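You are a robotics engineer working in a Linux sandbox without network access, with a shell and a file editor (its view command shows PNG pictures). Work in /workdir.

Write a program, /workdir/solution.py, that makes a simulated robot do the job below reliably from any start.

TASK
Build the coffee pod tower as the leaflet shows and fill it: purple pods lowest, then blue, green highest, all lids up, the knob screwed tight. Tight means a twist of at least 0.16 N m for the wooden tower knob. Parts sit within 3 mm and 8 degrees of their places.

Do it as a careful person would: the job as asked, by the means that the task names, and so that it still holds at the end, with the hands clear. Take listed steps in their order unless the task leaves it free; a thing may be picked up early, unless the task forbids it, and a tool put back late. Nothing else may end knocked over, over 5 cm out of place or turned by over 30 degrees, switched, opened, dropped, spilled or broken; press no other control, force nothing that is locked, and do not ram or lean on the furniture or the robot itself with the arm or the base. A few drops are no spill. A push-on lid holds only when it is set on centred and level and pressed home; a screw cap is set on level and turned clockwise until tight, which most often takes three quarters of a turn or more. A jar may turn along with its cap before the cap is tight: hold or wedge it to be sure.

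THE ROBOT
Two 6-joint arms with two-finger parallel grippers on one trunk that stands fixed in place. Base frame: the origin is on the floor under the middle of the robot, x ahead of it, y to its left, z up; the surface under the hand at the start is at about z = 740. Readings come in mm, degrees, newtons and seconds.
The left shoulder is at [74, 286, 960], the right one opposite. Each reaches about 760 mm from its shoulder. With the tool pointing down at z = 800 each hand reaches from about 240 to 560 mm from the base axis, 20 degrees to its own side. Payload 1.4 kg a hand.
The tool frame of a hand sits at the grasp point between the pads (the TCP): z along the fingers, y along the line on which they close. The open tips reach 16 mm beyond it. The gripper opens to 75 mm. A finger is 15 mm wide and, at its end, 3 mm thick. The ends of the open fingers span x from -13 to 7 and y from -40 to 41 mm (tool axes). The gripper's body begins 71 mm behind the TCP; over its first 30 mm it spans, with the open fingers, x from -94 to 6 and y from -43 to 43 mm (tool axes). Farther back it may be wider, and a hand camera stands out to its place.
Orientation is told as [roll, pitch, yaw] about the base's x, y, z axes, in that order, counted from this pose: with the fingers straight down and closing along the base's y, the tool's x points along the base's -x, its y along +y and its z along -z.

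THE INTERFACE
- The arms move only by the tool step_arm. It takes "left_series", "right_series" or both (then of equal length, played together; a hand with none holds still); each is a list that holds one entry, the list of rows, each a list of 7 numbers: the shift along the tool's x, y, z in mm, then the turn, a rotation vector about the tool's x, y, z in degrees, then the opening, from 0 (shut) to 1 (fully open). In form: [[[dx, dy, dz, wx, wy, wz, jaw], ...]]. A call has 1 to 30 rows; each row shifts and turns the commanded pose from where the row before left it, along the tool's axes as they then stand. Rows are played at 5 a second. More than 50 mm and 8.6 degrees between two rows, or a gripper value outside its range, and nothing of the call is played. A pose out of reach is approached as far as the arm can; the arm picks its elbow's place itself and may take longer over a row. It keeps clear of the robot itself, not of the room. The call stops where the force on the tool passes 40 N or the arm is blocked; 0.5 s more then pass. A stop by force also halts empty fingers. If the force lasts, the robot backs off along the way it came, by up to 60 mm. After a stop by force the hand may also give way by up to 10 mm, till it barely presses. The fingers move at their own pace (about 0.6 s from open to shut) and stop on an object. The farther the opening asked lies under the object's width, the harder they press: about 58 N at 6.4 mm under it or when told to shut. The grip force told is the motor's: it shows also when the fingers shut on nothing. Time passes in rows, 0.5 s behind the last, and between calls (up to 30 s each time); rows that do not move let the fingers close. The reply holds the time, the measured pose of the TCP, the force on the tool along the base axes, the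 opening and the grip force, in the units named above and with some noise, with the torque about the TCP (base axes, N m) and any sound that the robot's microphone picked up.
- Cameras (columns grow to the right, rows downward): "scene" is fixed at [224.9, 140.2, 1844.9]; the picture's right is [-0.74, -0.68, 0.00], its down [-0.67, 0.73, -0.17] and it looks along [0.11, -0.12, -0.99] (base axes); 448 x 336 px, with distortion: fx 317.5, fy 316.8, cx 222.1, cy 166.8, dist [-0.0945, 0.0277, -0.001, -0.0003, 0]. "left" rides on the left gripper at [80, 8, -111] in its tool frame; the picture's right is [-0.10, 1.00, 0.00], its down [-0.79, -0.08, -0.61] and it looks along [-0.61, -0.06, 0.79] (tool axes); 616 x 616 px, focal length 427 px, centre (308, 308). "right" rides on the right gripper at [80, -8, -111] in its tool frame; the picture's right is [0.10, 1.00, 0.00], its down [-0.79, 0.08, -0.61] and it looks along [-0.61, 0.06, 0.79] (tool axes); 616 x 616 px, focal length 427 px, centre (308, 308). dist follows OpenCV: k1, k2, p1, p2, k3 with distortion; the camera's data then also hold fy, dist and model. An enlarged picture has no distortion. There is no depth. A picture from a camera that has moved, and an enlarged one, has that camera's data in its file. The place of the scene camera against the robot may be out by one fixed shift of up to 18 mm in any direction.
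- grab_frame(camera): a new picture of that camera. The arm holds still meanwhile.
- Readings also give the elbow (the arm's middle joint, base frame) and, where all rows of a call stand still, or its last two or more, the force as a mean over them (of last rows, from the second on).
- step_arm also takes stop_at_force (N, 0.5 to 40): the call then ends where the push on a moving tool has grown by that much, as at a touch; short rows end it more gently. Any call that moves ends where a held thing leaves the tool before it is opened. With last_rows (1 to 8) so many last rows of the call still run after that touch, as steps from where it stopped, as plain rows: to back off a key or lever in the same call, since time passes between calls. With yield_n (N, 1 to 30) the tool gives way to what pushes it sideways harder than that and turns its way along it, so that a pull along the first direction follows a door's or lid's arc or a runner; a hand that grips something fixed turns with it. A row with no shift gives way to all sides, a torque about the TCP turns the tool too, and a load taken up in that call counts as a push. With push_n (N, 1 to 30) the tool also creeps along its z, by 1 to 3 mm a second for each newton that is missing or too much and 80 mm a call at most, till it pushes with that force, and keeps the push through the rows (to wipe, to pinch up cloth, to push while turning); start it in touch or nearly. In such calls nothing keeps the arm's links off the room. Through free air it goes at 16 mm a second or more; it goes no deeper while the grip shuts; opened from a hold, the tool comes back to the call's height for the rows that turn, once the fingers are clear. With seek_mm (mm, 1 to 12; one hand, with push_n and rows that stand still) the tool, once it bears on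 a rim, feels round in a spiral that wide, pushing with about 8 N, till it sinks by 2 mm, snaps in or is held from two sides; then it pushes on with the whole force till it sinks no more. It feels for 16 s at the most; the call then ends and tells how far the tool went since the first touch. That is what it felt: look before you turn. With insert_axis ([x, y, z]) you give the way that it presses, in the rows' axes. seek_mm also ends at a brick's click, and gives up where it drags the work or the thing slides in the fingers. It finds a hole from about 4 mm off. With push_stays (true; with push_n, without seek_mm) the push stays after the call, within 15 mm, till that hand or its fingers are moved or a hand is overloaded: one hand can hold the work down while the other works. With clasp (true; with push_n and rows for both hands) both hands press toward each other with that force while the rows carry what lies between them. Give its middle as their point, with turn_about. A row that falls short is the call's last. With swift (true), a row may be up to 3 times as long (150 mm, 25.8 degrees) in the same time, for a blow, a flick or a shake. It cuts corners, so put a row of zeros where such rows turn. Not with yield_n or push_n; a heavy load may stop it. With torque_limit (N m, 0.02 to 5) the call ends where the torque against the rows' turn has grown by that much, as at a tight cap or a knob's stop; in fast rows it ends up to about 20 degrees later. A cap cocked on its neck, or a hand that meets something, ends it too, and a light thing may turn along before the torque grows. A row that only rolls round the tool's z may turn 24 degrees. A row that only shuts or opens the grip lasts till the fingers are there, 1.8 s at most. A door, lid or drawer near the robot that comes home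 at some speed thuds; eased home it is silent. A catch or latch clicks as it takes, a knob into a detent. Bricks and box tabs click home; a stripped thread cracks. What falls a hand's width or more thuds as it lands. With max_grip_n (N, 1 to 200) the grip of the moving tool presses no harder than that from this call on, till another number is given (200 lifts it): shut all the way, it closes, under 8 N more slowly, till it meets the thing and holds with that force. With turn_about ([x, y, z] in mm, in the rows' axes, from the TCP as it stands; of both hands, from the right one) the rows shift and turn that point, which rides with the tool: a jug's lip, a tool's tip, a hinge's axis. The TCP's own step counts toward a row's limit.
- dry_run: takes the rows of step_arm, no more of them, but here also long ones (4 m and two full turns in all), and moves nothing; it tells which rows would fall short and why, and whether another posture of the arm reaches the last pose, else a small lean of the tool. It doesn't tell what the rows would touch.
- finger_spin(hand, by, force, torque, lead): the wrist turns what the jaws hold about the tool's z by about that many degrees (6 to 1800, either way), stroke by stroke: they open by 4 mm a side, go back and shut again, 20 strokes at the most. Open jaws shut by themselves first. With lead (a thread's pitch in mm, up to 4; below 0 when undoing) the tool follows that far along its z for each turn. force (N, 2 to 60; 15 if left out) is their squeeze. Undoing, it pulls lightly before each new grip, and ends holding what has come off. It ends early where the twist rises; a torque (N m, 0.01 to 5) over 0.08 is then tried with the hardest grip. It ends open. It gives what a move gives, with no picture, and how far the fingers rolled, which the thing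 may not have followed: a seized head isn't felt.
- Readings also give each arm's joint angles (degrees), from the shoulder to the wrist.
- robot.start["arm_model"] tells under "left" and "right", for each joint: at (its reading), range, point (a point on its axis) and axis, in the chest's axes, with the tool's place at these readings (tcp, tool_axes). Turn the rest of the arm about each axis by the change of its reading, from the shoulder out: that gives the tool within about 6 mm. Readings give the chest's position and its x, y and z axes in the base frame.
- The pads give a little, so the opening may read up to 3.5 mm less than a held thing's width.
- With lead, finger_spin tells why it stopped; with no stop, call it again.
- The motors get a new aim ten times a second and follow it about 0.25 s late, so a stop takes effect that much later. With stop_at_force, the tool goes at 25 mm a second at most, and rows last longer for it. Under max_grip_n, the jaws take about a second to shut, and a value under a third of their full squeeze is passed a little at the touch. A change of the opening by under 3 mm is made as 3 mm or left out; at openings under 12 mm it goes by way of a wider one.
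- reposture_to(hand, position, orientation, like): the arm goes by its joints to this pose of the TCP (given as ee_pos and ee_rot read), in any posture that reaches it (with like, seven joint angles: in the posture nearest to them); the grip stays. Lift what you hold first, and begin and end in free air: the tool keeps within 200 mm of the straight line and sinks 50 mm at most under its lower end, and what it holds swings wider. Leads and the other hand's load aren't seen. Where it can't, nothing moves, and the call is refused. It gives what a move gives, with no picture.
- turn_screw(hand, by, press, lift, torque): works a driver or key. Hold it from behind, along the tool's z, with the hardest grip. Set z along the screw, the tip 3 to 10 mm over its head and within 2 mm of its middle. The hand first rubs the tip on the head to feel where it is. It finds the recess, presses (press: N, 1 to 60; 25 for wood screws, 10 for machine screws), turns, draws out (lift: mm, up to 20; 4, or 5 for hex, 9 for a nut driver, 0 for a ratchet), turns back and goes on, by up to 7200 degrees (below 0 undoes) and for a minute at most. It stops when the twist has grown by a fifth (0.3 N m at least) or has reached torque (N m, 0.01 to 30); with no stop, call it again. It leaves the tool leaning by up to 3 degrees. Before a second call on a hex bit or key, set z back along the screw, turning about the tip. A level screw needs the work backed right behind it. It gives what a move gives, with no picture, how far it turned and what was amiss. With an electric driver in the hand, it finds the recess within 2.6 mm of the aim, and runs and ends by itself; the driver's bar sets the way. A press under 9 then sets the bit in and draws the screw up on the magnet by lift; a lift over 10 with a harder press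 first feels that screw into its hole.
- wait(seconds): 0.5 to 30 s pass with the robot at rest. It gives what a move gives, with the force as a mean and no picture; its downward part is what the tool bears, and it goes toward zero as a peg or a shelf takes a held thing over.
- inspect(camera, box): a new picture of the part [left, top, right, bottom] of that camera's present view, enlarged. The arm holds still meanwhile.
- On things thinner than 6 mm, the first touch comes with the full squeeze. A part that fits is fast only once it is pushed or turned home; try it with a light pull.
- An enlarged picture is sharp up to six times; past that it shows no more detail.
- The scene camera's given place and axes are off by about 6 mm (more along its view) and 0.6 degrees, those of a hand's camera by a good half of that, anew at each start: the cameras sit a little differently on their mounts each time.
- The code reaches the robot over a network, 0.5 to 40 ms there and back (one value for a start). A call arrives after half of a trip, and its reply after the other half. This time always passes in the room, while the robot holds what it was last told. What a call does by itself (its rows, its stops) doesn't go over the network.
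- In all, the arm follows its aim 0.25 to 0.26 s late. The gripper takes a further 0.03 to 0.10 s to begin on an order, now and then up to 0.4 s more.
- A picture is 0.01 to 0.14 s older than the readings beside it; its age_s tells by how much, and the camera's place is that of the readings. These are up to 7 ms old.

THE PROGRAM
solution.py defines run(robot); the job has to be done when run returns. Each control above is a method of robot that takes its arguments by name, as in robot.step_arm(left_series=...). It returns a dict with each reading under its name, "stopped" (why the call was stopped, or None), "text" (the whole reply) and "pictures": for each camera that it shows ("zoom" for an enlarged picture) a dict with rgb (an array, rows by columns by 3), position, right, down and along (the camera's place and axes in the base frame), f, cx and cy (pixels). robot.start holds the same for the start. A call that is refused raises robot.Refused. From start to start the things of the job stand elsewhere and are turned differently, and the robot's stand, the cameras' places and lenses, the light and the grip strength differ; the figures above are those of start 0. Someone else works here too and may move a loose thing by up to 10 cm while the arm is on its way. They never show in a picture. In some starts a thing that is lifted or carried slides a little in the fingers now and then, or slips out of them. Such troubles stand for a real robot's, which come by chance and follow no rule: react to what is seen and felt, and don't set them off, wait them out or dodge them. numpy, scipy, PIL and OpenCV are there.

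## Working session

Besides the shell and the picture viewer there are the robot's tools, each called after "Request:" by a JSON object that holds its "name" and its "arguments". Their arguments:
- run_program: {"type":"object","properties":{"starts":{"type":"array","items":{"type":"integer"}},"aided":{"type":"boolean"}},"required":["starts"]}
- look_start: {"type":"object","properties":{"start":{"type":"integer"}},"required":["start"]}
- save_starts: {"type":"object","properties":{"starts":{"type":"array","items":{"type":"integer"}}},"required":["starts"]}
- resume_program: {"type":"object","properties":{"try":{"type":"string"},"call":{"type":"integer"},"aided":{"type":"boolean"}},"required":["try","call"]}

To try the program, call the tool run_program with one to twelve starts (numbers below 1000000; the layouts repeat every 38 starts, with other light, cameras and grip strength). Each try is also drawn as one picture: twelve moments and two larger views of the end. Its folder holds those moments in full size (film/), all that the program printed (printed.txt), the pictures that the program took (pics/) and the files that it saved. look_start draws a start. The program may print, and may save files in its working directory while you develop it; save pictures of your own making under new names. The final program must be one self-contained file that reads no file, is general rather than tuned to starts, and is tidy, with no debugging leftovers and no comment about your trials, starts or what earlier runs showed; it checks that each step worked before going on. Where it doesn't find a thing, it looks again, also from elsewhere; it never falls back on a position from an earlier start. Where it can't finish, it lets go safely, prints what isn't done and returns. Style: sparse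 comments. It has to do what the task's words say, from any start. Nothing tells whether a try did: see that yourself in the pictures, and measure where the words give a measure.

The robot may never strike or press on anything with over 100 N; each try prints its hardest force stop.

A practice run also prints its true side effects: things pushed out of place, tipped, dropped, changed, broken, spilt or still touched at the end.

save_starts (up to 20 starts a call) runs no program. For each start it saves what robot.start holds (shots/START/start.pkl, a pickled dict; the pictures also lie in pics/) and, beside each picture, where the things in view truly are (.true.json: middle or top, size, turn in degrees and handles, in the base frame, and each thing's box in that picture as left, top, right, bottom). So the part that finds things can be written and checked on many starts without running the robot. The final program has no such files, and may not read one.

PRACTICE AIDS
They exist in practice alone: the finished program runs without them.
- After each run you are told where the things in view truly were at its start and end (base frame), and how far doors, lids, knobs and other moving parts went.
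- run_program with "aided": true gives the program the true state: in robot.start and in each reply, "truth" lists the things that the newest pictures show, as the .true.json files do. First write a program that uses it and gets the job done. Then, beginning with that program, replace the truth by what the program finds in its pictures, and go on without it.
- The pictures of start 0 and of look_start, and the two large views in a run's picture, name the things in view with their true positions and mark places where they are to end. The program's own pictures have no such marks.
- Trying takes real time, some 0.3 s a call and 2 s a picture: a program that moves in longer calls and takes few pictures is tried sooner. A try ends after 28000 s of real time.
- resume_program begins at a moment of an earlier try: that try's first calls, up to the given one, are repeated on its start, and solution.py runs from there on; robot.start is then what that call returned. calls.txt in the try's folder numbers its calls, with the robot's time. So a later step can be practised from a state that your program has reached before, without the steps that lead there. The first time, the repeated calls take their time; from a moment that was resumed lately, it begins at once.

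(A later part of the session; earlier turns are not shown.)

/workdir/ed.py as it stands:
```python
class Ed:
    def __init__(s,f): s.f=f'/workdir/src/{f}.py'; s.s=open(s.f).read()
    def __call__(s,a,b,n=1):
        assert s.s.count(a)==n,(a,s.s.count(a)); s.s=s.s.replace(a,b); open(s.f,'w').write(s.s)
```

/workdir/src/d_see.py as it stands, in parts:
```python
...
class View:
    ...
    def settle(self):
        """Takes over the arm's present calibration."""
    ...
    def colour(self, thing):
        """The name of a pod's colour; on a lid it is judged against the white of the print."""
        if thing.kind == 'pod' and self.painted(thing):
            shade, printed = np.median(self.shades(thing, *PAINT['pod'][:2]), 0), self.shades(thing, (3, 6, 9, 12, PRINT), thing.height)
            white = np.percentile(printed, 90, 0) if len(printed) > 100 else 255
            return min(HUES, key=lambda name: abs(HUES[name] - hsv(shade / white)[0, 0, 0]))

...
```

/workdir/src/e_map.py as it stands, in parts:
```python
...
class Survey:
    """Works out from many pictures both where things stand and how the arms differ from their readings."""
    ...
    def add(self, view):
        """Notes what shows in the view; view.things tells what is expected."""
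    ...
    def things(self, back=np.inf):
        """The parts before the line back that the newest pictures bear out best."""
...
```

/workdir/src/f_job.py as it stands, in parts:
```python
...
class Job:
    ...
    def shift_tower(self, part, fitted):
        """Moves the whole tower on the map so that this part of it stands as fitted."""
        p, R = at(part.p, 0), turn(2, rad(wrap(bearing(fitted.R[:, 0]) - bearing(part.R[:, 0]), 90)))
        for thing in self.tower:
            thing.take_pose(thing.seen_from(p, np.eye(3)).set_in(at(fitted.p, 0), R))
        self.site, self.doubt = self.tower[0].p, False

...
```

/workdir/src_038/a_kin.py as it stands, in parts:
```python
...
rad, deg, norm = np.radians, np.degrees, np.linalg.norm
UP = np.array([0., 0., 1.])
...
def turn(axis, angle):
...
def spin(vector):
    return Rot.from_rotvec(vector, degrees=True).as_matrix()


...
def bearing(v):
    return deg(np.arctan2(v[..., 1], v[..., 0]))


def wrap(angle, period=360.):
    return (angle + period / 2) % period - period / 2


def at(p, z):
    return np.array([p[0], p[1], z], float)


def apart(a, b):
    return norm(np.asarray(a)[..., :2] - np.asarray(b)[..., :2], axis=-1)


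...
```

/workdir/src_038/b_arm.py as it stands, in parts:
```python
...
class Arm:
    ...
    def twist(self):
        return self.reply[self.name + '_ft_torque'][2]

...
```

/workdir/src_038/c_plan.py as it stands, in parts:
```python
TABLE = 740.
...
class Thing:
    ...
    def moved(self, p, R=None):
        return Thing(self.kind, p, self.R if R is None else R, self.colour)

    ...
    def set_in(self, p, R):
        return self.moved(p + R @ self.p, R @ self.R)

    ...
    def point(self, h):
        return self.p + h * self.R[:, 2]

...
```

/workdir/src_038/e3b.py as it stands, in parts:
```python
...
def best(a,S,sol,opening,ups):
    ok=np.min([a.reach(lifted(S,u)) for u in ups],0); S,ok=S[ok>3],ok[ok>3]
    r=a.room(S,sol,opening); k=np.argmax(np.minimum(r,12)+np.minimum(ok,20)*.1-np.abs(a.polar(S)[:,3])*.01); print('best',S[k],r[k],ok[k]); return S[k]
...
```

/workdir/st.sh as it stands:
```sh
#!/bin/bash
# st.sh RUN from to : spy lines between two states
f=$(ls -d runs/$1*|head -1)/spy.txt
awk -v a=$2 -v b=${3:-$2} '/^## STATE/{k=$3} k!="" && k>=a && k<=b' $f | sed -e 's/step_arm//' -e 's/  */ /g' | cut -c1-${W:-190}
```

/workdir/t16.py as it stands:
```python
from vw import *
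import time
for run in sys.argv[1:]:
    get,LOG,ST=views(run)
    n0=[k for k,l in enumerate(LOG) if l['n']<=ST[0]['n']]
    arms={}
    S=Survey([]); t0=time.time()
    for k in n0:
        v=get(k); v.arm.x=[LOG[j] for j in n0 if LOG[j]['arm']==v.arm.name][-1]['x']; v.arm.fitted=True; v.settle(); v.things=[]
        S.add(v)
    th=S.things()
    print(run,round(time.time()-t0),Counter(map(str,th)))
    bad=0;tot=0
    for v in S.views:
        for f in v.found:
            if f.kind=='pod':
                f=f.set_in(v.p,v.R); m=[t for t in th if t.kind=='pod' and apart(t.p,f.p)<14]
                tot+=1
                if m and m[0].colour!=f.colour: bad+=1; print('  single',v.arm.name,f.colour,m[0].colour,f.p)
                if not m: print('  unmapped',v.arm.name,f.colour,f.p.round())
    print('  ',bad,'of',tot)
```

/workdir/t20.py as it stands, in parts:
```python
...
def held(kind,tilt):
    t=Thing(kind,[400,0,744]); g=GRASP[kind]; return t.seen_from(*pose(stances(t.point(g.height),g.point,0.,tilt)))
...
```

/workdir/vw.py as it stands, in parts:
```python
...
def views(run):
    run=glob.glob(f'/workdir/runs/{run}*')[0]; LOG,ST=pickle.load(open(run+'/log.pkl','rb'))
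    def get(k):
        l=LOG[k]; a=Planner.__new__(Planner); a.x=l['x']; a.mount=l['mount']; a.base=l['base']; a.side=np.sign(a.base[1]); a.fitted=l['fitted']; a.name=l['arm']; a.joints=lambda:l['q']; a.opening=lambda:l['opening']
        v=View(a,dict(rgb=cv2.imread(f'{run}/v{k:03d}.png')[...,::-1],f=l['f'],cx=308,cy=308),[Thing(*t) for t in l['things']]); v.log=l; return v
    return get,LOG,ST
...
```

```bash
cd /workdir && python - <<'E'
from vw import *
get,LOG,ST=views('038_start43')
last=None
for k,l in enumerate(LOG):
    s=[(t['name'][:10],[round(x) for x in t['centre']],t['yaw'],t['tilt']) for t in l['truth'] if ('foot' in t['name'] or 'tier' in t['name']) and abs(t['centre'][1]-55)<25]
    if s!=last and 55<k<135: print(k,l['n'],s)
    last=s
for i in (6,7,20,21,25,29,33,34,35):
    print(i,ST[i]['n'],[(t[0],t[1].round(1),round(bearing(t[2][:,0]),1)) for t in ST[i]['tower'] if t[0] in('foot','tier')])
E
```

```text
56 292 [('pod tower ', [402, 53, 851], -125.0, 0), ('black tier', [402, 51, 993], -126.0, 0)]
57 400 [('pod tower ', [402, 53, 851], -125.0, 0), ('black tier', [402, 53, 767], -131.0, 0)]
91 745 [('pod tower ', [402, 53, 851], -125.0, 0), ('black tier', [401, 52, 994], -41.0, 0), ('black tier', [402, 53, 767], -131.0, 0)]
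92 783 [('pod tower ', [402, 53, 851], -125.0, 0), ('black tier', [402, 53, 932], -41.0, 1), ('black tier', [403, 53, 767], -131.0, 0)]
93 793 [('pod tower ', [403, 53, 851], -126.0, 0), ('black tier', [403, 53, 908], -41.0, 1), ('black tier', [403, 53, 767], -131.0, 0)]
94 802 [('pod tower ', [402, 53, 851], -126.0, 0), ('black tier', [402, 53, 909], -40.0, 2), ('black tier', [402, 53, 767], -131.0, 0)]
95 808 [('pod tower ', [402, 53, 851], -126.0, 0), ('black tier', [402, 53, 909], -41.0, 1), ('black tier', [402, 53, 767], -131.0, 0)]
96 817 [('pod tower ', [401, 53, 851], -127.0, 0), ('black tier', [401, 53, 909], -41.0, 2), ('black tier', [401, 53, 767], -132.0, 0)]
97 848 [('pod tower ', [401, 53, 851], -127.0, 0), ('black tier', [401, 53, 767], -132.0, 0)]
101 876 [('pod tower ', [401, 53, 851], -127.0, 0), ('black tier', [481, 58, 995], -133.0, 1), ('black tier', [401, 53, 767], -132.0, 0)]
102 880 [('pod tower ', [401, 53, 851], -127.0, 0), ('black tier', [318, 48, 997], -133.0, 1), ('black tier', [401, 53, 767], -132.0, 0)]
103 885 [('pod tower ', [401, 53, 851], -127.0, 0), ('black tier', [400, 52, 995], -133.0, 1), ('black tier', [401, 53, 767], -132.0, 0)]
104 935 [('pod tower ', [401, 53, 851], -127.0, 0), ('black tier', [401, 54, 941], -132.0, 2), ('black tier', [401, 53, 767], -132.0, 0)]
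105 947 [('pod tower ', [401, 53, 851], -127.0, 0), ('black tier', [401, 53, 914], -132.0, 1), ('black tier', [401, 53, 767], -132.0, 0)]
106 959 [('pod tower ', [401, 54, 851], -127.0, 0), ('black tier', [401, 54, 910], -132.0, 1), ('black tier', [401, 54, 767], -133.0, 0)]
107 968 [('pod tower ', [401, 55, 851], -128.0, 0), ('black tier', [401, 55, 910], -132.0, 2), ('black tier', [401, 55, 767], -134.0, 0)]
109 998 [('pod tower ', [401, 55, 851], -128.0, 0), ('black tier', [401, 55, 767], -134.0, 0)]
115 1033 [('pod tower ', [401, 55, 851], -128.0, 0), ('black tier', [401, 56, 994], -43.0, 0), ('black tier', [401, 55, 767], -134.0, 0)]
116 1078 [('pod tower ', [401, 55, 851], -128.0, 0), ('black tier', [400, 55, 941], -44.0, 2), ('black tier', [401, 55, 767], -134.0, 0)]
117 1091 [('pod tower ', [401, 55, 851], -129.0, 0), ('black tier', [401, 55, 888], -43.0, 1), ('black tier', [401, 55, 767], -134.0, 0)]
118 1100 [('pod tower ', [400, 55, 851], -129.0, 0), ('black tier', [400, 55, 889], -43.0, 2), ('black tier', [400, 55, 767], -135.0, 0)]
119 1108 [('pod tower ', [400, 55, 851], -129.0, 0), ('black tier', [400, 55, 887], -44.0, 1), ('black tier', [400, 55, 767], -135.0, 0)]
120 1117 [('pod tower ', [398, 55, 851], -131.0, 0), ('black tier', [398, 55, 887], -45.0, 2), ('black tier', [398, 55, 767], -136.0, 0)]
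121 1144 [('pod tower ', [398, 55, 851], -131.0, 0), ('black tier', [398, 55, 767], -136.0, 0)]
125 1173 [('pod tower ', [398, 55, 851], -131.0, 0), ('black tier', [477, 51, 996], -136.0, 0), ('black tier', [398, 55, 767], -136.0, 0)]
126 1177 [('pod tower ', [398, 55, 851], -131.0, 0), ('black tier', [317, 51, 995], -136.0, 1), ('black tier', [398, 55, 767], -136.0, 0)]
127 1180 [('pod tower ', [398, 55, 851], -131.0, 0), ('black tier', [397, 49, 996], -136.0, 0), ('black tier', [398, 55, 767], -136.0, 0)]
128 1210 [('pod tower ', [398, 55, 851], -131.0, 0), ('black tier', [398, 55, 934], -136.0, 1), ('black tier', [398, 55, 767], -136.0, 0)]
129 1232 [('pod tower ', [398, 55, 851], -131.0, 0), ('black tier', [398, 55, 829], -137.0, 0), ('black tier', [398, 55, 767], -136.0, 0)]
6 261 [('foot', array([405.7,  54. , 740. ]), np.float64(54.7))]
7 397 [('foot', array([405.7,  54. , 740. ]), np.float64(54.7))]
20 709 [('foot', array([404.6,  54. , 740. ]), np.float64(49.7)), ('tier', array([404.6,  54. , 756. ]), np.float64(49.7))]
21 713 [('foot', array([405.5,  54.2, 740. ]), np.float64(49.7)), ('tier', array([405.5,  54.2, 756. ]), np.float64(49.7))]
25 851 [('foot', array([404.2,  54.3, 740. ]), np.float64(48.3)), ('tier', array([404.2,  54.3, 756. ]), np.float64(48.3))]
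29 1001 [('foot', array([403.5,  55.9, 740. ]), np.float64(46.7)), ('tier', array([403.5,  55.9, 756. ]), np.float64(46.7))]
33 1147 [('foot', array([400.8,  54.8, 740. ]), np.float64(44.6)), ('tier', array([400.8,  54.8, 756. ]), np.float64(44.6))]
34 1229 [('foot', array([400.8,  54.8, 740. ]), np.float64(44.6)), ('tier', array([400.8,  54.8, 756. ]), np.float64(44.6))]
35 1232 [('foot', array([401.1,  55.2, 740. ]), np.float64(44.0)), ('tier', array([401.1,  55.2, 756. ]), np.float64(44.0)), ('tier', array([401.1,  55.2, 818. ]), np.float64(44.0))]
```

```bash
cd /workdir && cat > t19.py <<'E'
from vw import *
for d in sorted(glob.glob('runs/03[3-8]*')):
    run=d.split('/')[1]; get,LOG,ST=views(run)
    if not ST or ST[0]['step']: continue
    out=[]
    for h in (1,2,7,8,13,14):
        s=[s for s in ST if s['step']==h]
        if not s: continue
        s=s[0]; l=[l for l in LOG if l['n']<=s['n']][-1]
        foot=[t for t in l['truth'] if 'foot' in t['name']]
        if not foot: continue
        fy=foot[0]['yaw']; est=bearing(s['tower'][0][2][:,0])
        tiers=sorted([t for t in l['truth'] if 'tier' in t['name'] and apart(t['centre'],foot[0]['centre'])<9],key=lambda t:t['centre'][2])
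        if h in(1,7,13): out.append(f"| est {wrap(est-fy,90):4.1f} (foot {fy:4.0f})")
        else: out.append(f"tier {wrap(tiers[-1]['yaw']-fy,90) if tiers else 99:3.0f}")
    print(run.ljust(12),*out)
E
python t19.py; ./st.sh 038_start43 6 | awk '/> square/{f=1} /> thread/{f=0} f' | grep "sink" | cut -c1-70 | awk 'NR%4==3{a=$0} NR%4==0{print a,$0}'
```

```text
033_start10  | est  1.8 (foot -114) tier   0 | est  0.7 (foot -114) tier  -2 | est -0.5 (foot -114) tier  -3
033_start12  | est  1.0 (foot  -99) tier   0 | est  1.4 (foot  -99) tier   0 | est  1.0 (foot  -99) tier   0
033_start14  | est  1.0 (foot -107) tier   2 | est  2.4 (foot -107) tier   1 | est  1.8 (foot -107) tier   2
033_start15  | est -3.5 (foot -119) tier  -1 | est -4.1 (foot -119) tier  -1 | est -4.1 (foot -119) tier  -1
033_start16  | est -0.3 (foot -106) tier   0 | est -0.0 (foot -106) tier  -1 | est -1.2 (foot -106) tier  -3
033_start17  | est  0.7 (foot -114) tier   1 | est  1.0 (foot -114) tier  -1
033_start18  | est -0.3 (foot -121) tier   1 | est  0.9 (foot -121) tier   0 | est  0.1 (foot -121) tier  -1
033_start19  | est  0.3 (foot   66) tier   1 | est  0.3 (foot   66) tier   1 | est  0.2 (foot   66) tier   0
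034_start17  | est  0.5 (foot -114) tier   0 | est  0.7 (foot -114) tier  -1 | est -0.8 (foot -114) tier  -1
034_start18  | est  0.0 (foot  -94) tier   0 | est -0.2 (foot  -94) tier  -1 | est -0.9 (foot  -94) tier   0
034_start20  | est -0.2 (foot  -99) tier   0 | est  0.1 (foot  -99) tier  -1 | est -1.0 (foot  -99) tier   0
034_start21  | est -0.5 (foot -120) tier   0 | est -2.1 (foot -120) tier  -3 | est -3.9 (foot -120) tier  -5
034_start22  | est -0.3 (foot -120) tier   5 | est  3.6 (foot -120) tier   5 | est  3.7 (foot -120) tier   4
034_start23  | est  0.3 (foot -113) tier   0 | est  0.4 (foot -113) tier   0 | est  0.2 (foot -113) tier   0
034_start24  | est  1.0 (foot -120) tier   1 | est  1.2 (foot -120) tier   0 | est  0.4 (foot -120) tier  -2
034_start6   | est  0.8 (foot -105) tier   0 | est  1.1 (foot -105) tier   0 | est  0.9 (foot -105) tier   0
036_start25  | est  0.5 (foot   54) tier   0 | est  0.0 (foot   54) tier  -1 | est -1.3 (foot   54) tier  -2
036_start26  | est  1.2 (foot  -37) tier  -1 | est -0.3 (foot  -37) tier   1 | est  1.9 (foot  -37) tier   1
036_start27  | est -0.0 (foot -113) tier  -2 | est -1.4 (foot -113) tier  -2 | est -1.5 (foot -113) tier  -2
036_start28  | est  3.2 (foot  -23) tier   1 | est  2.7 (foot  -23) tier   1 | est  2.7 (foot  -23) tier  -1
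036_start29  | est  1.3 (foot -113) tier   1 | est  1.7 (foot -113) tier  -3 | est -2.6 (foot -113) tier  -4
036_start30  | est -0.7 (foot   -7) tier  -1 | est -0.5 (foot   -7) tier  -2 | est -1.9 (foot   -7) tier  -2
036_start31  | est -0.3 (foot  -98) tier   0 | est -0.1 (foot  -98) tier   1 | est  0.4 (foot  -98) tier   2
036_start32  | est -0.2 (foot -113) tier  -1 | est -1.1 (foot -113) tier   1 | est  0.6 (foot -113) tier  -2
037_start28  | est  2.5 (foot  -23) tier   1 | est  3.0 (foot  -23) tier   1 | est  2.7 (foot  -23) tier   1
037_start33  | est  0.5 (foot -114) tier  -2 | est -0.7 (foot -114) tier  -2 | est -1.1 (foot -114) tier  -2
037_start34  | est -1.7 (foot -114) tier   0 | est -1.5 (foot -114) tier  -1 | est -1.6 (foot -114) tier  -3
037_start35  | est  0.0 (foot -120) tier   0 | est -0.1 (foot -120) tier   1 | est  2.1 (foot -120) tier   0
037_start36  | est -0.8 (foot -112) tier  -1 | est -2.1 (foot -112) tier  -1 | est -2.2 (foot -112) tier  -2
037_start37  | est -1.0 (foot   60) tier  -1 | est -2.3 (foot   60) tier  -1 | est -1.6 (foot   60) tier  -3
038_start37  | est -1.0 (foot   60) tier  -1 | est -2.6 (foot   60) tier  -2 | est -3.0 (foot   60) tier  -1
038_start38  | est  0.5 (foot -125) tier   1 | est  1.1 (foot -125) tier   2 | est  2.2 (foot -125) tier   1
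038_start39  | est  0.8 (foot -119) tier   0 | est  0.6 (foot -119) tier  -1 | est -0.4 (foot -119) tier  -4
038_start40  | est -1.7 (foot -106) tier  -1 | est -2.0 (foot -106) tier  -1 | est -2.8 (foot -106) tier  -4
038_start41  | est  0.3 (foot -126) tier   0 | est  0.3 (foot -126) tier   0 | est  0.5 (foot -126) tier   2
038_start42  | est  0.2 (foot -105) tier   1
038_start43  | est -0.3 (foot -125) tier  -6 | est -5.3 (foot -125) tier  -6 | est -5.0 (foot -131) tier  -2
038_start45  | est -0.3 (foot  -92) tier   1 | est  0.4 (foot  -92) tier   1 | est  0.3 (foot  -92) tier   1
## > sink ([396.8 107.2 948.7], R, 3, 4) ## < sink 9.63
## > sink ([396.1 108.7 948.7], R, 3, 4) ## < sink 9.96
## > sink ([397.5 105.6 948.7], R, 3, 4) ## < sink 10.44
## > sink ([393.2 106.4 948.7], R, 3, 4) ## < sink 10.35
## > sink ([400.4 107.7 948.7], R, 3, 4) ## < sink -2.84
```

```bash
cd /workdir && cat > e_tmp.py <<'E'
from ed import Ed
r=Ed('f_job')
r('''                self.shift_tower(target, fitted)
''','''                # A tier has play on the post, so its turn tells nothing of the post's.
                self.shift_tower(target, target.moved(fitted.p))
''')
r('''                R = spin(tip + deg(np.cross(held.R[:, 2], UP))) @ R
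''','''                R = spin(tip + deg(np.cross(held.R[:, 2], UP)) + np.clip(25 * arm.twist(), -3, 3) * UP) @ R
''')
r("where it jams, backs off, rights it and tips it another way.","where it jams, backs off, gives way to its twist and tips it anew.")
E
python e_tmp.py; cat > t18.py <<'E'
from vw import *
get,LOG,ST=views('037_start28')
n0=[k for k,l in enumerate(LOG) if l['n']<=ST[0]['n']]
S=Survey([])
for k in n0:
    v=get(k); v.arm.x=[LOG[j] for j in n0 if LOG[j]['arm']==v.arm.name][-1]['x']; v.arm.fitted=True; v.settle(); v.things=[]
    S.add(v)
f0=View.follow
def fol(s,t,*a,**k):
    r=f0(s,t,*a,**k)
    if apart(t.p,[251,-70])<40: print(S.views.index(s),t,t.p,round(r[1],2),round(r[2],2),r[0].p)
    return r
View.follow=fol
for t in S.things(): print(t,t.p)
E
python t18.py
```

```text
34 green pod [255.05 -67.47 743.  ] 0.6 0.25 [252.13 -68.37 743.  ]
32 green pod [255.05 -67.47 743.  ] 1.0 0.21 [252.75 -69.6  742.78]
28 green pod [255.05 -67.47 743.  ] 0.11 0.0 [249.25 -70.94 743.12]
27 green pod [255.05 -67.47 743.  ] 1.0 0.85 [255.09 -67.56 743.16]
26 green pod [255.05 -67.47 743.  ] 0.85 0.31 [255.15 -68.57 743.04]
25 green pod [255.05 -67.47 743.  ] 0.71 0.25 [255.07 -67.09 742.98]
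blue pod [254.53 187.95 742.72]
knob [236.58 515.47 743.03]
green pod [ 338.29 -142.85  743.42]
purple pod [ 260.69 -331.14  742.91]
foot [465.76 170.3  739.82]
sleeve [483.08  -5.68 743.  ]
blue pod [ 448.28 -302.13  742.97]
sleeve [ 509.43 -135.57  743.  ]
green pod [ 353.78 -310.63  742.84]
green pod [406.25  39.95 743.48]
tier [282.18 348.07 743.12]
tier [454.61 349.92 745.06]
sleeve [ 354.38 -216.3   742.99]
purple pod [291.54  25.21 743.45]
purple pod [327.15 -65.27 743.63]
blue pod [409.84 -58.57 743.74]
tier [447.04 523.35 745.98]
blue pod [ 253.55 -152.36  742.81]
purple pod [ 412.3  -140.95  743.19]
washer [175.17 556.95 743.  ]
```

```bash
cd /workdir && cat > e_tmp.py <<'E'
from ed import Ed
r=Ed('e_map')
a=r.s.index("    def things(self, back"); b=r.s.index("        scores = []\n        for thing in guesses")
r(r.s[a:b],'''    def guesses(self):
        """One thing for each place at which the pictures show something."""
        groups = []
        for view in self.views[::-1]:
            for thing in view.found:
                thing = thing.set_in(view.p, view.R)
                ray = thing.point(thing.height) - view.p
                p = at(view.p + ray * (TABLE + 3 + thing.height - view.p[2]) / ray[2], TABLE + 3)
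                thing = thing.moved(at(thing.p, TABLE) if thing.kind == 'foot' else p, turn(2, rad(bearing(thing.R[:, 0]))))
                group = next((group for group in groups if group[0].kind == thing.kind and apart(group[0].p, thing.p) < 14), [])
                groups += [group] * (not group)
                group.append(thing)
        return [Thing(group[0].kind, np.median([thing.p for thing in group], 0), group[0].R, mode(thing.colour for thing in group)) for group in groups]

    def things(self, back=np.inf):
        """The parts before the line back that the newest pictures bear out best."""
        guesses = [thing for thing in self.guesses() if thing.p[0] < back]
''')
r("            shares, places, colours = [], [], [thing.colour]\n","            shares, places = [], []\n")
r("                            colours.append(view.colour(fitted))\n","")
r("            thing.colour = max(filter(None, colours), key=colours.count, default=None)\n","")
r=Ed('a_kin')
r("from itertools import cycle\n","from itertools import cycle\nfrom statistics import mode\n")
E
python e_tmp.py; OMP_NUM_THREADS=1 python t16.py 038_start42 037_start28 038_start43 036_start26
```

```text
038_start42 102 Counter({'blue pod': 4, 'green pod': 4, 'purple pod': 4, 'tier': 3, 'sleeve': 3, 'foot': 1, 'washer': 1, 'knob': 1})
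  unmapped left blue [339.  23. 742.]
  unmapped left blue [337.  22. 742.]
  unmapped left blue [338.  22. 742.]
  unmapped left green [297. 280. 741.]
  unmapped right blue [338.  21. 742.]
  unmapped right blue [338.  20. 742.]
  unmapped right blue [338.  20. 742.]
  unmapped right blue [338.  20. 742.]
   0 of 161
037_start28 50 Counter({'blue pod': 4, 'green pod': 4, 'purple pod': 4, 'sleeve': 3, 'tier': 3, 'knob': 1, 'foot': 1, 'washer': 1})
   0 of 117
038_start43 44 Counter({'blue pod': 4, 'green pod': 4, 'purple pod': 4, 'tier': 3, 'sleeve': 3, 'foot': 1, 'knob': 1, 'washer': 1})
   0 of 111
036_start26 66 Counter({'green pod': 4, 'blue pod': 4, 'purple pod': 4, 'tier': 3, 'sleeve': 3, 'washer': 1, 'knob': 1, 'foot': 1})
   0 of 118
```

```bash
cd /workdir && ./mk.sh src/dbg.py
```

```text
(no output)
```

Request:
{"name": "run_program", "arguments": {"starts": [42,43,44,46,47,48,49,50], "aided": true}}

```text
start 42: the program ran to its end; ended at 2082 s after 1675 calls; force stops 0; side effects: none; picture: runs/039_start42/film.png
truly, at the start (base frame, mm): pod tower foot middle [467.0, 56.0, 851.0], turned -87.0 degrees; black tier middle [511.0, 408.0, 755.0], turned -90.0 degrees; purple pod middle [374.0, -100.0, 766.0], turned 63.0 degrees; purple pod middle [373.0, -183.0, 766.0], turned -19.0 degrees; purple pod middle [459.0, -332.0, 766.0], turned -80.0 degrees; purple pod middle [553.0, -291.0, 766.0], turned -48.0 degrees; chrome sleeve middle [530.0, -130.0, 764.0], turned -89.0 degrees; black tier middle [511.0, 236.0, 755.0], turned -90.0 degrees; blue pod middle [295.0, -263.0, 766.0], turned -64.0 degrees; blue pod middle [334.0, 17.0, 762.0], turned 49.0 degrees; blue pod middle [452.0, -182.0, 766.0], turned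 76.0 degrees; blue pod middle [525.0, -419.0, 762.0], turned -141.0 degrees; chrome sleeve middle [456.0, -278.0, 764.0], turned -93.0 degrees; black tier middle [339.0, 236.0, 755.0], turned -90.0 degrees; green pod middle [294.0, -184.0, 766.0], turned -39.0 degrees; green pod middle [296.0, -342.0, 766.0], turned 31.0 degrees
truly, at the end (base frame, mm): black tier middle [406.0, 43.0, 829.0], turned 166.0 degrees; purple pod middle [363.0, 18.0, 782.0], turned 20.0 degrees; black tier middle [405.0, 43.0, 767.0], turned -105.0 degrees; blue pod middle [381.0, 86.0, 844.0], turned -71.0 degrees; black tier middle [405.0, 42.0, 891.0], turned -105.0 degrees; green pod middle [381.0, 86.0, 906.0], turned -51.0 degrees; green pod middle [430.0, -2.0, 906.0], turned 91.0 degrees; green pod middle [448.0, 67.0, 906.0], turned 110.0 degrees; green pod middle [363.0, 18.0, 906.0], turned -161.0 degrees; chrome sleeve middle [405.0, 42.0, 922.0], turned 36.0 degrees; brass collar middle [406.0, 43.0, 946.0], turned -177.0 degrees; wooden tower knob middle [406.0, 43.0, 966.0], turned -95.0 degrees; tier tray middle [425.0, 322.0, 746.0], turned -90.0 degrees; nutmeg tin middle [465.0, -685.0, 778.0], turned -84.0 degrees
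[state 5 tower 2 call 340 view 53] Trying again: the purple pod has been moved
calls 1675 views 170 time 2081.5 cpu 353 tower 21

start 43: the program ran to its end; ended at 2044 s after 1700 calls; force stops 0; side effects: none; picture: runs/039_start43/film.png
truly, at the start (base frame, mm): pod tower foot middle [537.0, 55.0, 851.0], turned -85.0 degrees; black tier middle [561.0, 408.0, 755.0], turned -90.0 degrees; purple pod middle [342.0, 5.0, 762.0], turned -37.0 degrees; purple pod middle [436.0, -188.0, 766.0], turned -20.0 degrees; purple pod middle [436.0, -346.0, 766.0], turned 50.0 degrees; purple pod middle [603.0, -307.0, 766.0], turned 127.0 degrees; chrome sleeve middle [593.0, -137.0, 764.0], turned -90.0 degrees; black tier middle [561.0, 236.0, 755.0], turned -90.0 degrees; blue pod middle [357.0, -267.0, 766.0], turned -65.0 degrees; blue pod middle [453.0, -84.0, 766.0], turned 13.0 degrees; blue pod middle [515.0, -188.0, 766.0], turned 75.0 degrees; blue pod middle [515.0, -346.0, 766.0], turned 145.0 degrees; chrome sleeve middle [594.0, -406.0, 760.0], turned -74.0 degrees; black tier middle [389.0, 236.0, 755.0], turned -90.0 degrees; green pod middle [357.0, -188.0, 766.0], turned -40.0 degrees; green pod middle [357.0, -346.0, 766.0], turned 30.0 degrees
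truly, at the end (base frame, mm): black tier middle [407.0, 45.0, 891.0], turned -126.0 degrees; purple pod middle [401.0, 94.0, 782.0], turned -141.0 degrees; black tier middle [406.0, 45.0, 829.0], turned -127.0 degrees; blue pod middle [400.0, 95.0, 844.0], turned -15.0 degrees; blue pod middle [357.0, 39.0, 844.0], turned -27.0 degrees; chrome sleeve middle [406.0, 44.0, 922.0], turned -14.0 degrees; black tier middle [407.0, 45.0, 767.0], turned -128.0 degrees; green pod middle [399.0, 95.0, 906.0], turned 20.0 degrees; green pod middle [456.0, 54.0, 906.0], turned 49.0 degrees; green pod middle [414.0, -5.0, 906.0], turned -170.0 degrees; green pod middle [358.0, 37.0, 906.0], turned -138.0 degrees; brass collar middle [406.0, 45.0, 946.0], turned -119.0 degrees; wooden tower knob middle [406.0, 45.0, 966.0], turned -74.0 degrees; ginger tin middle [435.0, -685.0, 778.0], turned -95.0 degrees
calls 1700 views 171 time 2044.1 cpu 301 tower 21

start 44: the program ran to its end; ended at 2115 s after 1798 calls; force stops 0; side effects: none; picture: runs/039_start44/film.png
truly, at the start (base frame, mm): pod tower foot middle [502.0, 200.0, 851.0], turned -82.0 degrees; black tier middle [561.0, 558.0, 755.0], turned -90.0 degrees; purple pod middle [389.0, 72.0, 766.0], turned 95.0 degrees; purple pod middle [425.0, -32.0, 766.0], turned -21.0 degrees; purple pod middle [422.0, -190.0, 766.0], turned 49.0 degrees; purple pod middle [594.0, -93.0, 766.0], turned 112.0 degrees; chrome sleeve middle [583.0, 17.0, 764.0], turned -91.0 degrees; black tier middle [561.0, 386.0, 755.0], turned -90.0 degrees; blue pod middle [321.0, -188.0, 766.0], turned -3.0 degrees; blue pod middle [356.0, 152.0, 762.0], turned 136.0 degrees; blue pod middle [504.0, -33.0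, 766.0], turned 74.0 degrees; blue pod middle [544.0, -271.0, 762.0], turned -41.0 degrees; chrome sleeve middle [514.0, -183.0, 764.0], turned -28.0 degrees; black tier middle [389.0, 386.0, 755.0], turned -90.0 degrees; green pod middle [346.0, -31.0, 766.0], turned -41.0 degrees; green pod middle [334.0, -275.0, 762.0], turned -13.0 degrees
truly, at the end (base frame, mm): pod tower foot middle [411.0, 203.0, 851.0], turned -105.0 degrees; black tier middle [411.0, 204.0, 891.0], turned -105.0 degrees; black tier middle [411.0, 204.0, 829.0], turned -105.0 degrees; blue pod middle [387.0, 246.0, 844.0], turned 1.0 degrees; blue pod middle [369.0, 179.0, 844.0], turned 127.0 degrees; black tier middle [411.0, 203.0, 767.0], turned -108.0 degrees; green pod middle [455.0, 229.0, 906.0], turned -1.0 degrees; green pod middle [386.0, 248.0, 906.0], turned -13.0 degrees; green pod middle [437.0, 161.0, 906.0], turned 89.0 degrees; green pod middle [368.0, 179.0, 906.0], turned -76.0 degrees; chrome sleeve middle [410.0, 203.0, 922.0], turned 44.0 degrees; brass collar middle [411.0, 203.0, 946.0], turned -119.0 degrees; wooden tower knob middle [411.0, 203.0, 966.0], turned 79.0 degrees; ginger tin middle [435.0, -535.0, 778.0], turned -95.0 degrees; paprika tin middle [440.0, -630.0, 778.0], turned -86.0 degrees; tier tray middle [475.0, 472.0, 746.0], turned -90.0 degrees
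calls 1798 views 177 time 2115.4 cpu 314 tower 21

start 46: the program ran to its end; ended at 1704 s after 932 calls; force stops 0; side effects: none; picture: runs/039_start46/film.png
truly, at the start (base frame, mm): pod tower foot middle [443.0, 246.0, 851.0], turned -91.0 degrees; black tier middle [497.0, 603.0, 755.0], turned -88.0 degrees; purple pod middle [308.0, 259.0, 762.0], turned -36.0 degrees; purple pod middle [386.0, 12.0, 766.0], turned -20.0 degrees; purple pod middle [386.0, -146.0, 766.0], turned 50.0 degrees; purple pod middle [465.0, -67.0, 766.0], turned 120.0 degrees; chrome sleeve middle [543.0, 63.0, 764.0], turned -90.0 degrees; black tier middle [504.0, 432.0, 755.0], turned -88.0 degrees; blue pod middle [307.0, -67.0, 766.0], turned -65.0 degrees; blue pod middle [353.0, 108.0, 766.0], turned 70.0 degrees; blue pod middle [465.0, 12.0, 766.0], turned 75.0 degrees; blue pod middle [488.0, -224.0, 762.0], turned -157.0 degrees; chrome sleeve middle [311.0, -228.0, 760.0], turned -118.0 degrees; black tier middle [332.0, 425.0, 755.0], turned -88.0 degrees; green pod middle [307.0, 12.0, 766.0], turned -40.0 degrees; green pod middle [307.0, -146.0, 766.0], turned 30.0 degrees
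truly, at the end (base frame, mm): pod tower foot middle [381.0, 249.0, 851.0], turned -99.0 degrees; black tier middle [497.0, 603.0, 755.0], turned -88.0 degrees; purple pod middle [361.0, -161.0, 772.0], turned -61.0 degrees; purple pod middle [422.0, 280.0, 782.0], turned 40.0 degrees; purple pod middle [312.0, -171.0, 766.0], turned 81.0 degrees; purple pod middle [465.0, -67.0, 766.0], turned 120.0 degrees; chrome sleeve middle [543.0, 63.0, 764.0], turned -90.0 degrees; black tier middle [382.0, 249.0, 767.0], turned -98.0 degrees; blue pod middle [307.0, -67.0, 766.0], turned -65.0 degrees; blue pod middle [353.0, 108.0, 766.0], turned 70.0 degrees; blue pod middle [465.0, 12.0, 766.0], turned 75.0 degrees; blue pod middle [488.0, -224.0, 762.0], turned -157.0 degrees; chrome sleeve middle [311.0, -228.0, 760.0], turned -118.0 degrees; black tier middle [332.0, 425.0, 755.0], turned -88.0 degrees; green pod middle [307.0, 12.0, 766.0], turned -40.0 degrees; green pod middle [293.0, -135.0, 766.0], turned 17.0 degrees
[state 0 tower 0 call 217 view 67] Trying again: the purple pod has been moved
[state 8 tower 3 call 449 view 87] Trying again: the purple pod is not where it was
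[state 9 tower 3 call 599 view 135] Trying again: no purple pod is to be found
[state 10 tower 3 call 762 view 187] Trying again: no purple pod is to be found
[state 11 tower 3 call 931 view 241] Trying again: no purple pod is to be found
Not finished (it gets no further). Still to do: purple pod, purple pod, purple pod, sleeve, tier, blue pod, blue pod, blue pod, blue pod, sleeve, tier, green pod, green pod, green pod, green pod, sleeve, washer, knob, tightening the knob
calls 932 views 241 time 1703.8 cpu 525 tower 3

start 47: the program ran to its end; ended at 2334 s after 1912 calls; force stops 0; side effects: none; picture: runs/039_start47/film.png
truly, at the start (base frame, mm): pod tower foot middle [498.0, 130.0, 851.0], turned -91.0 degrees; black tier middle [493.0, 507.0, 755.0], turned -89.0 degrees; purple pod middle [344.0, 178.0, 762.0], turned -152.0 degrees; purple pod middle [386.0, -88.0, 766.0], turned -20.0 degrees; purple pod middle [386.0, -246.0, 766.0], turned 50.0 degrees; purple pod middle [536.0, -177.0, 766.0], turned -89.0 degrees; chrome sleeve middle [543.0, -37.0, 764.0], turned -90.0 degrees; black tier middle [494.0, 335.0, 755.0], turned -89.0 degrees; blue pod middle [470.0, -245.0, 766.0], turned 7.0 degrees; blue pod middle [322.0, 5.0, 766.0], turned 150.0 degrees; blue pod middle [465.0, -88.0, 766.0], turned 75.0 degrees; blue pod middle [263.0, -313.0, 762.0], turned 54.0 degrees; chrome sleeve middle [488.0, -338.0, 760.0], turned 159.0 degrees; black tier middle [322.0, 333.0, 755.0], turned -89.0 degrees; green pod middle [307.0, -88.0, 766.0], turned -40.0 degrees; green pod middle [427.0, -327.0, 762.0], turned -82.0 degrees
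truly, at the end (base frame, mm): pod tower foot middle [415.0, 147.0, 851.0], turned -113.0 degrees; black tier middle [415.0, 147.0, 891.0], turned -113.0 degrees; purple pod middle [461.0, 164.0, 782.0], turned -163.0 degrees; purple pod middle [367.0, 130.0, 782.0], turned 39.0 degrees; purple pod middle [398.0, 193.0, 782.0], turned -50.0 degrees; black tier middle [415.0, 147.0, 767.0], turned -115.0 degrees; blue pod middle [461.0, 165.0, 844.0], turned -164.0 degrees; blue pod middle [369.0, 128.0, 844.0], turned 96.0 degrees; blue pod middle [396.0, 191.0, 844.0], turned 138.0 degrees; black tier middle [415.0, 146.0, 829.0], turned -22.0 degrees; green pod middle [462.0, 165.0, 906.0], turned 10.0 degrees; green pod middle [434.0, 101.0, 906.0], turned 7.0 degrees; green pod middle [368.0, 129.0, 906.0], turned 130.0 degrees; green pod middle [397.0, 193.0, 906.0], turned -47.0 degrees; chrome sleeve middle [414.0, 147.0, 922.0], turned 95.0 degrees; brass collar middle [415.0, 147.0, 946.0], turned -67.0 degrees
[state 42 tower 18 call 1261 view 136] Trying again: stopped in row 6 (left hand): the held thing left the tool; the commanded pose is now the measured one
calls 1912 views 194 time 2333.7 cpu 380 tower 21

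start 48: the program ran to its end; ended at 2342 s after 1951 calls; force stops 0; side effects: none; picture: runs/039_start48/film.png
truly, at the start (base frame, mm): pod tower foot middle [583.0, 157.0, 851.0], turned -86.0 degrees; black tier middle [611.0, 508.0, 755.0], turned -90.0 degrees; purple pod middle [407.0, -9.0, 766.0], turned -90.0 degrees; purple pod middle [486.0, -88.0, 766.0], turned -20.0 degrees; purple pod middle [441.0, -327.0, 762.0], turned -81.0 degrees; purple pod middle [584.0, -223.0, 766.0], turned -102.0 degrees; chrome sleeve middle [643.0, -37.0, 764.0], turned -90.0 degrees; black tier middle [611.0, 336.0, 755.0], turned -90.0 degrees; blue pod middle [407.0, -167.0, 766.0], turned -65.0 degrees; blue pod middle [486.0, -9.0, 766.0], turned 5.0 degrees; blue pod middle [565.0, -88.0, 766.0], turned 75.0 degrees; blue pod middle [522.0, -334.0, 762.0], turned -150.0 degrees; chrome sleeve middle [638.0, -151.0, 764.0], turned -70.0 degrees; black tier middle [439.0, 336.0, 755.0], turned -90.0 degrees; green pod middle [407.0, -88.0, 766.0], turned -40.0 degrees; green pod middle [407.0, -246.0, 766.0], turned 30.0 degrees
truly, at the end (base frame, mm): pod tower foot middle [416.0, 144.0, 851.0], turned -115.0 degrees; black tier middle [416.0, 144.0, 891.0], turned -115.0 degrees; purple pod middle [370.0, 127.0, 782.0], turned -52.0 degrees; purple pod middle [401.0, 191.0, 782.0], turned -93.0 degrees; chrome sleeve middle [416.0, 144.0, 922.0], turned -57.0 degrees; black tier middle [416.0, 144.0, 829.0], turned -115.0 degrees; blue pod middle [400.0, 191.0, 844.0], turned -95.0 degrees; blue pod middle [370.0, 127.0, 844.0], turned -6.0 degrees; black tier middle [417.0, 144.0, 767.0], turned -116.0 degrees; green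 pod middle [371.0, 127.0, 906.0], turned 10.0 degrees; green pod middle [434.0, 98.0, 906.0], turned 99.0 degrees; green pod middle [400.0, 191.0, 906.0], turned 80.0 degrees; green pod middle [464.0, 162.0, 906.0], turned 92.0 degrees; brass collar middle [416.0, 144.0, 946.0], turned 62.0 degrees; wooden tower knob middle [416.0, 144.0, 966.0], turned -72.0 degrees; ginger tin middle [485.0, -585.0, 778.0], turned -95.0 degrees
[state 3 tower 1 call 261 view 59] Trying again: the tier is not where it was
[state 5 tower 1 call 283 view 62] Trying again: stopped in row 5 (left hand): the held thing left the tool; the commanded pose is now the measured one
[state 34 tower 12 call 1041 view 130] Trying again: the sleeve cannot be set down
calls 1951 views 200 time 2342.2 cpu 305 tower 21

start 49: the program ran to its end; ended at 2079 s after 1767 calls; force stops 0; side effects: none; picture: runs/039_start49/film.png
truly, at the start (base frame, mm): pod tower foot middle [475.0, 81.0, 851.0], turned -88.0 degrees; black tier middle [511.0, 458.0, 755.0], turned -90.0 degrees; purple pod middle [386.0, -138.0, 766.0], turned -20.0 degrees; purple pod middle [420.0, -365.0, 762.0], turned 46.0 degrees; purple pod middle [465.0, -217.0, 766.0], turned 120.0 degrees; chrome sleeve middle [543.0, -87.0, 764.0], turned -90.0 degrees; black tier middle [511.0, 286.0, 755.0], turned -90.0 degrees; blue pod middle [307.0, -217.0, 766.0], turned -65.0 degrees; blue pod middle [465.0, -138.0, 766.0], turned 75.0 degrees; blue pod middle [523.0, -369.0, 762.0], turned 97.0 degrees; chrome sleeve middle [546.0, -162.0, 764.0], turned -18.0 degrees; black tier middle [339.0, 286.0, 755.0], turned -90.0 degrees; green pod middle [307.0, -138.0, 766.0], turned -40.0 degrees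; green pod middle [273.0, -365.0, 762.0], turned 23.0 degrees; green pod middle [386.0, -217.0, 766.0], turned 100.0 degrees; green pod middle [333.0, 147.0, 762.0], turned 84.0 degrees
truly, at the end (base frame, mm): black tier middle [415.0, 95.0, 891.0], turned -121.0 degrees; purple pod middle [404.0, 144.0, 782.0], turned 47.0 degrees; black tier middle [415.0, 95.0, 767.0], turned -120.0 degrees; blue pod middle [366.0, 85.0, 844.0], turned 45.0 degrees; blue pod middle [405.0, 144.0, 844.0], turned -154.0 degrees; black tier middle [415.0, 95.0, 829.0], turned -32.0 degrees; green pod middle [427.0, 47.0, 906.0], turned -30.0 degrees; green pod middle [464.0, 108.0, 906.0], turned 112.0 degrees; green pod middle [403.0, 145.0, 906.0], turned 177.0 degrees; green pod middle [366.0, 83.0, 906.0], turned -174.0 degrees; chrome sleeve middle [415.0, 95.0, 922.0], turned -18.0 degrees; brass collar middle [415.0, 95.0, 946.0], turned 58.0 degrees; wooden tower knob middle [415.0, 95.0, 966.0], turned 67.0 degrees; ginger tin middle [385.0, -635.0, 778.0], turned -95.0 degrees; tier tray middle [425.0, 372.0, 746.0], turned -90.0 degrees; paprika tin middle [390.0, -730.0, 778.0], turned -86.0 degrees
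calls 1767 views 171 time 2079.3 cpu 304 tower 21

start 50: the program ran to its end; ended at 2134 s after 1821 calls; force stops 0; side effects: none; picture: runs/039_start50/film.png
truly, at the start (base frame, mm): pod tower foot middle [510.0, 245.0, 851.0], turned -95.0 degrees; black tier middle [557.0, 606.0, 755.0], turned -89.0 degrees; purple pod middle [347.0, 182.0, 762.0], turned 165.0 degrees; purple pod middle [436.0, 12.0, 766.0], turned -20.0 degrees; purple pod middle [452.0, -227.0, 762.0], turned 91.0 degrees; purple pod middle [579.0, -97.0, 766.0], turned -75.0 degrees; chrome sleeve middle [593.0, 63.0, 764.0], turned -90.0 degrees; black tier middle [561.0, 434.0, 755.0], turned -89.0 degrees; blue pod middle [357.0, -67.0, 766.0], turned -65.0 degrees; blue pod middle [377.0, 269.0, 762.0], turned -98.0 degrees; blue pod middle [515.0, 12.0, 766.0], turned 75.0 degrees; blue pod middle [575.0, -220.0, 762.0], turned -112.0 degrees; chrome sleeve middle [502.0, -167.0, 764.0], turned 27.0 degrees; black tier middle [389.0, 430.0, 755.0], turned -89.0 degrees; green pod middle [357.0, 12.0, 766.0], turned -40.0 degrees; green pod middle [357.0, -146.0, 766.0], turned 30.0 degrees
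truly, at the end (base frame, mm): pod tower foot middle [418.0, 248.0, 851.0], turned -99.0 degrees; black tier middle [418.0, 247.0, 891.0], turned -99.0 degrees; purple pod middle [377.0, 219.0, 782.0], turned 119.0 degrees; black tier middle [418.0, 248.0, 829.0], turned -100.0 degrees; blue pod middle [378.0, 220.0, 844.0], turned 121.0 degrees; blue pod middle [391.0, 289.0, 844.0], turned -82.0 degrees; black tier middle [418.0, 247.0, 767.0], turned -100.0 degrees; green pod middle [459.0, 276.0, 906.0], turned 0.0 degrees; green pod middle [378.0, 218.0, 906.0], turned 130.0 degrees; green pod middle [448.0, 207.0, 906.0], turned 90.0 degrees; green pod middle [390.0, 288.0, 906.0], turned 170.0 degrees; chrome sleeve middle [418.0, 247.0, 922.0], turned -115.0 degrees; brass collar middle [418.0, 248.0, 946.0], turned -2.0 degrees; wooden tower knob middle [418.0, 248.0, 966.0], turned 102.0 degrees; ginger tin middle [435.0, -485.0, 778.0], turned -95.0 degrees; paprika tin middle [440.0, -580.0, 778.0], turned -86.0 degrees
[state 29 tower 12 call 922 view 107] Trying again: the sleeve is not where it was
[state 31 tower 12 call 930 view 109] Trying again: the sleeve is not where it was
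calls 1821 views 182 time 2134.1 cpu 312 tower 21
```

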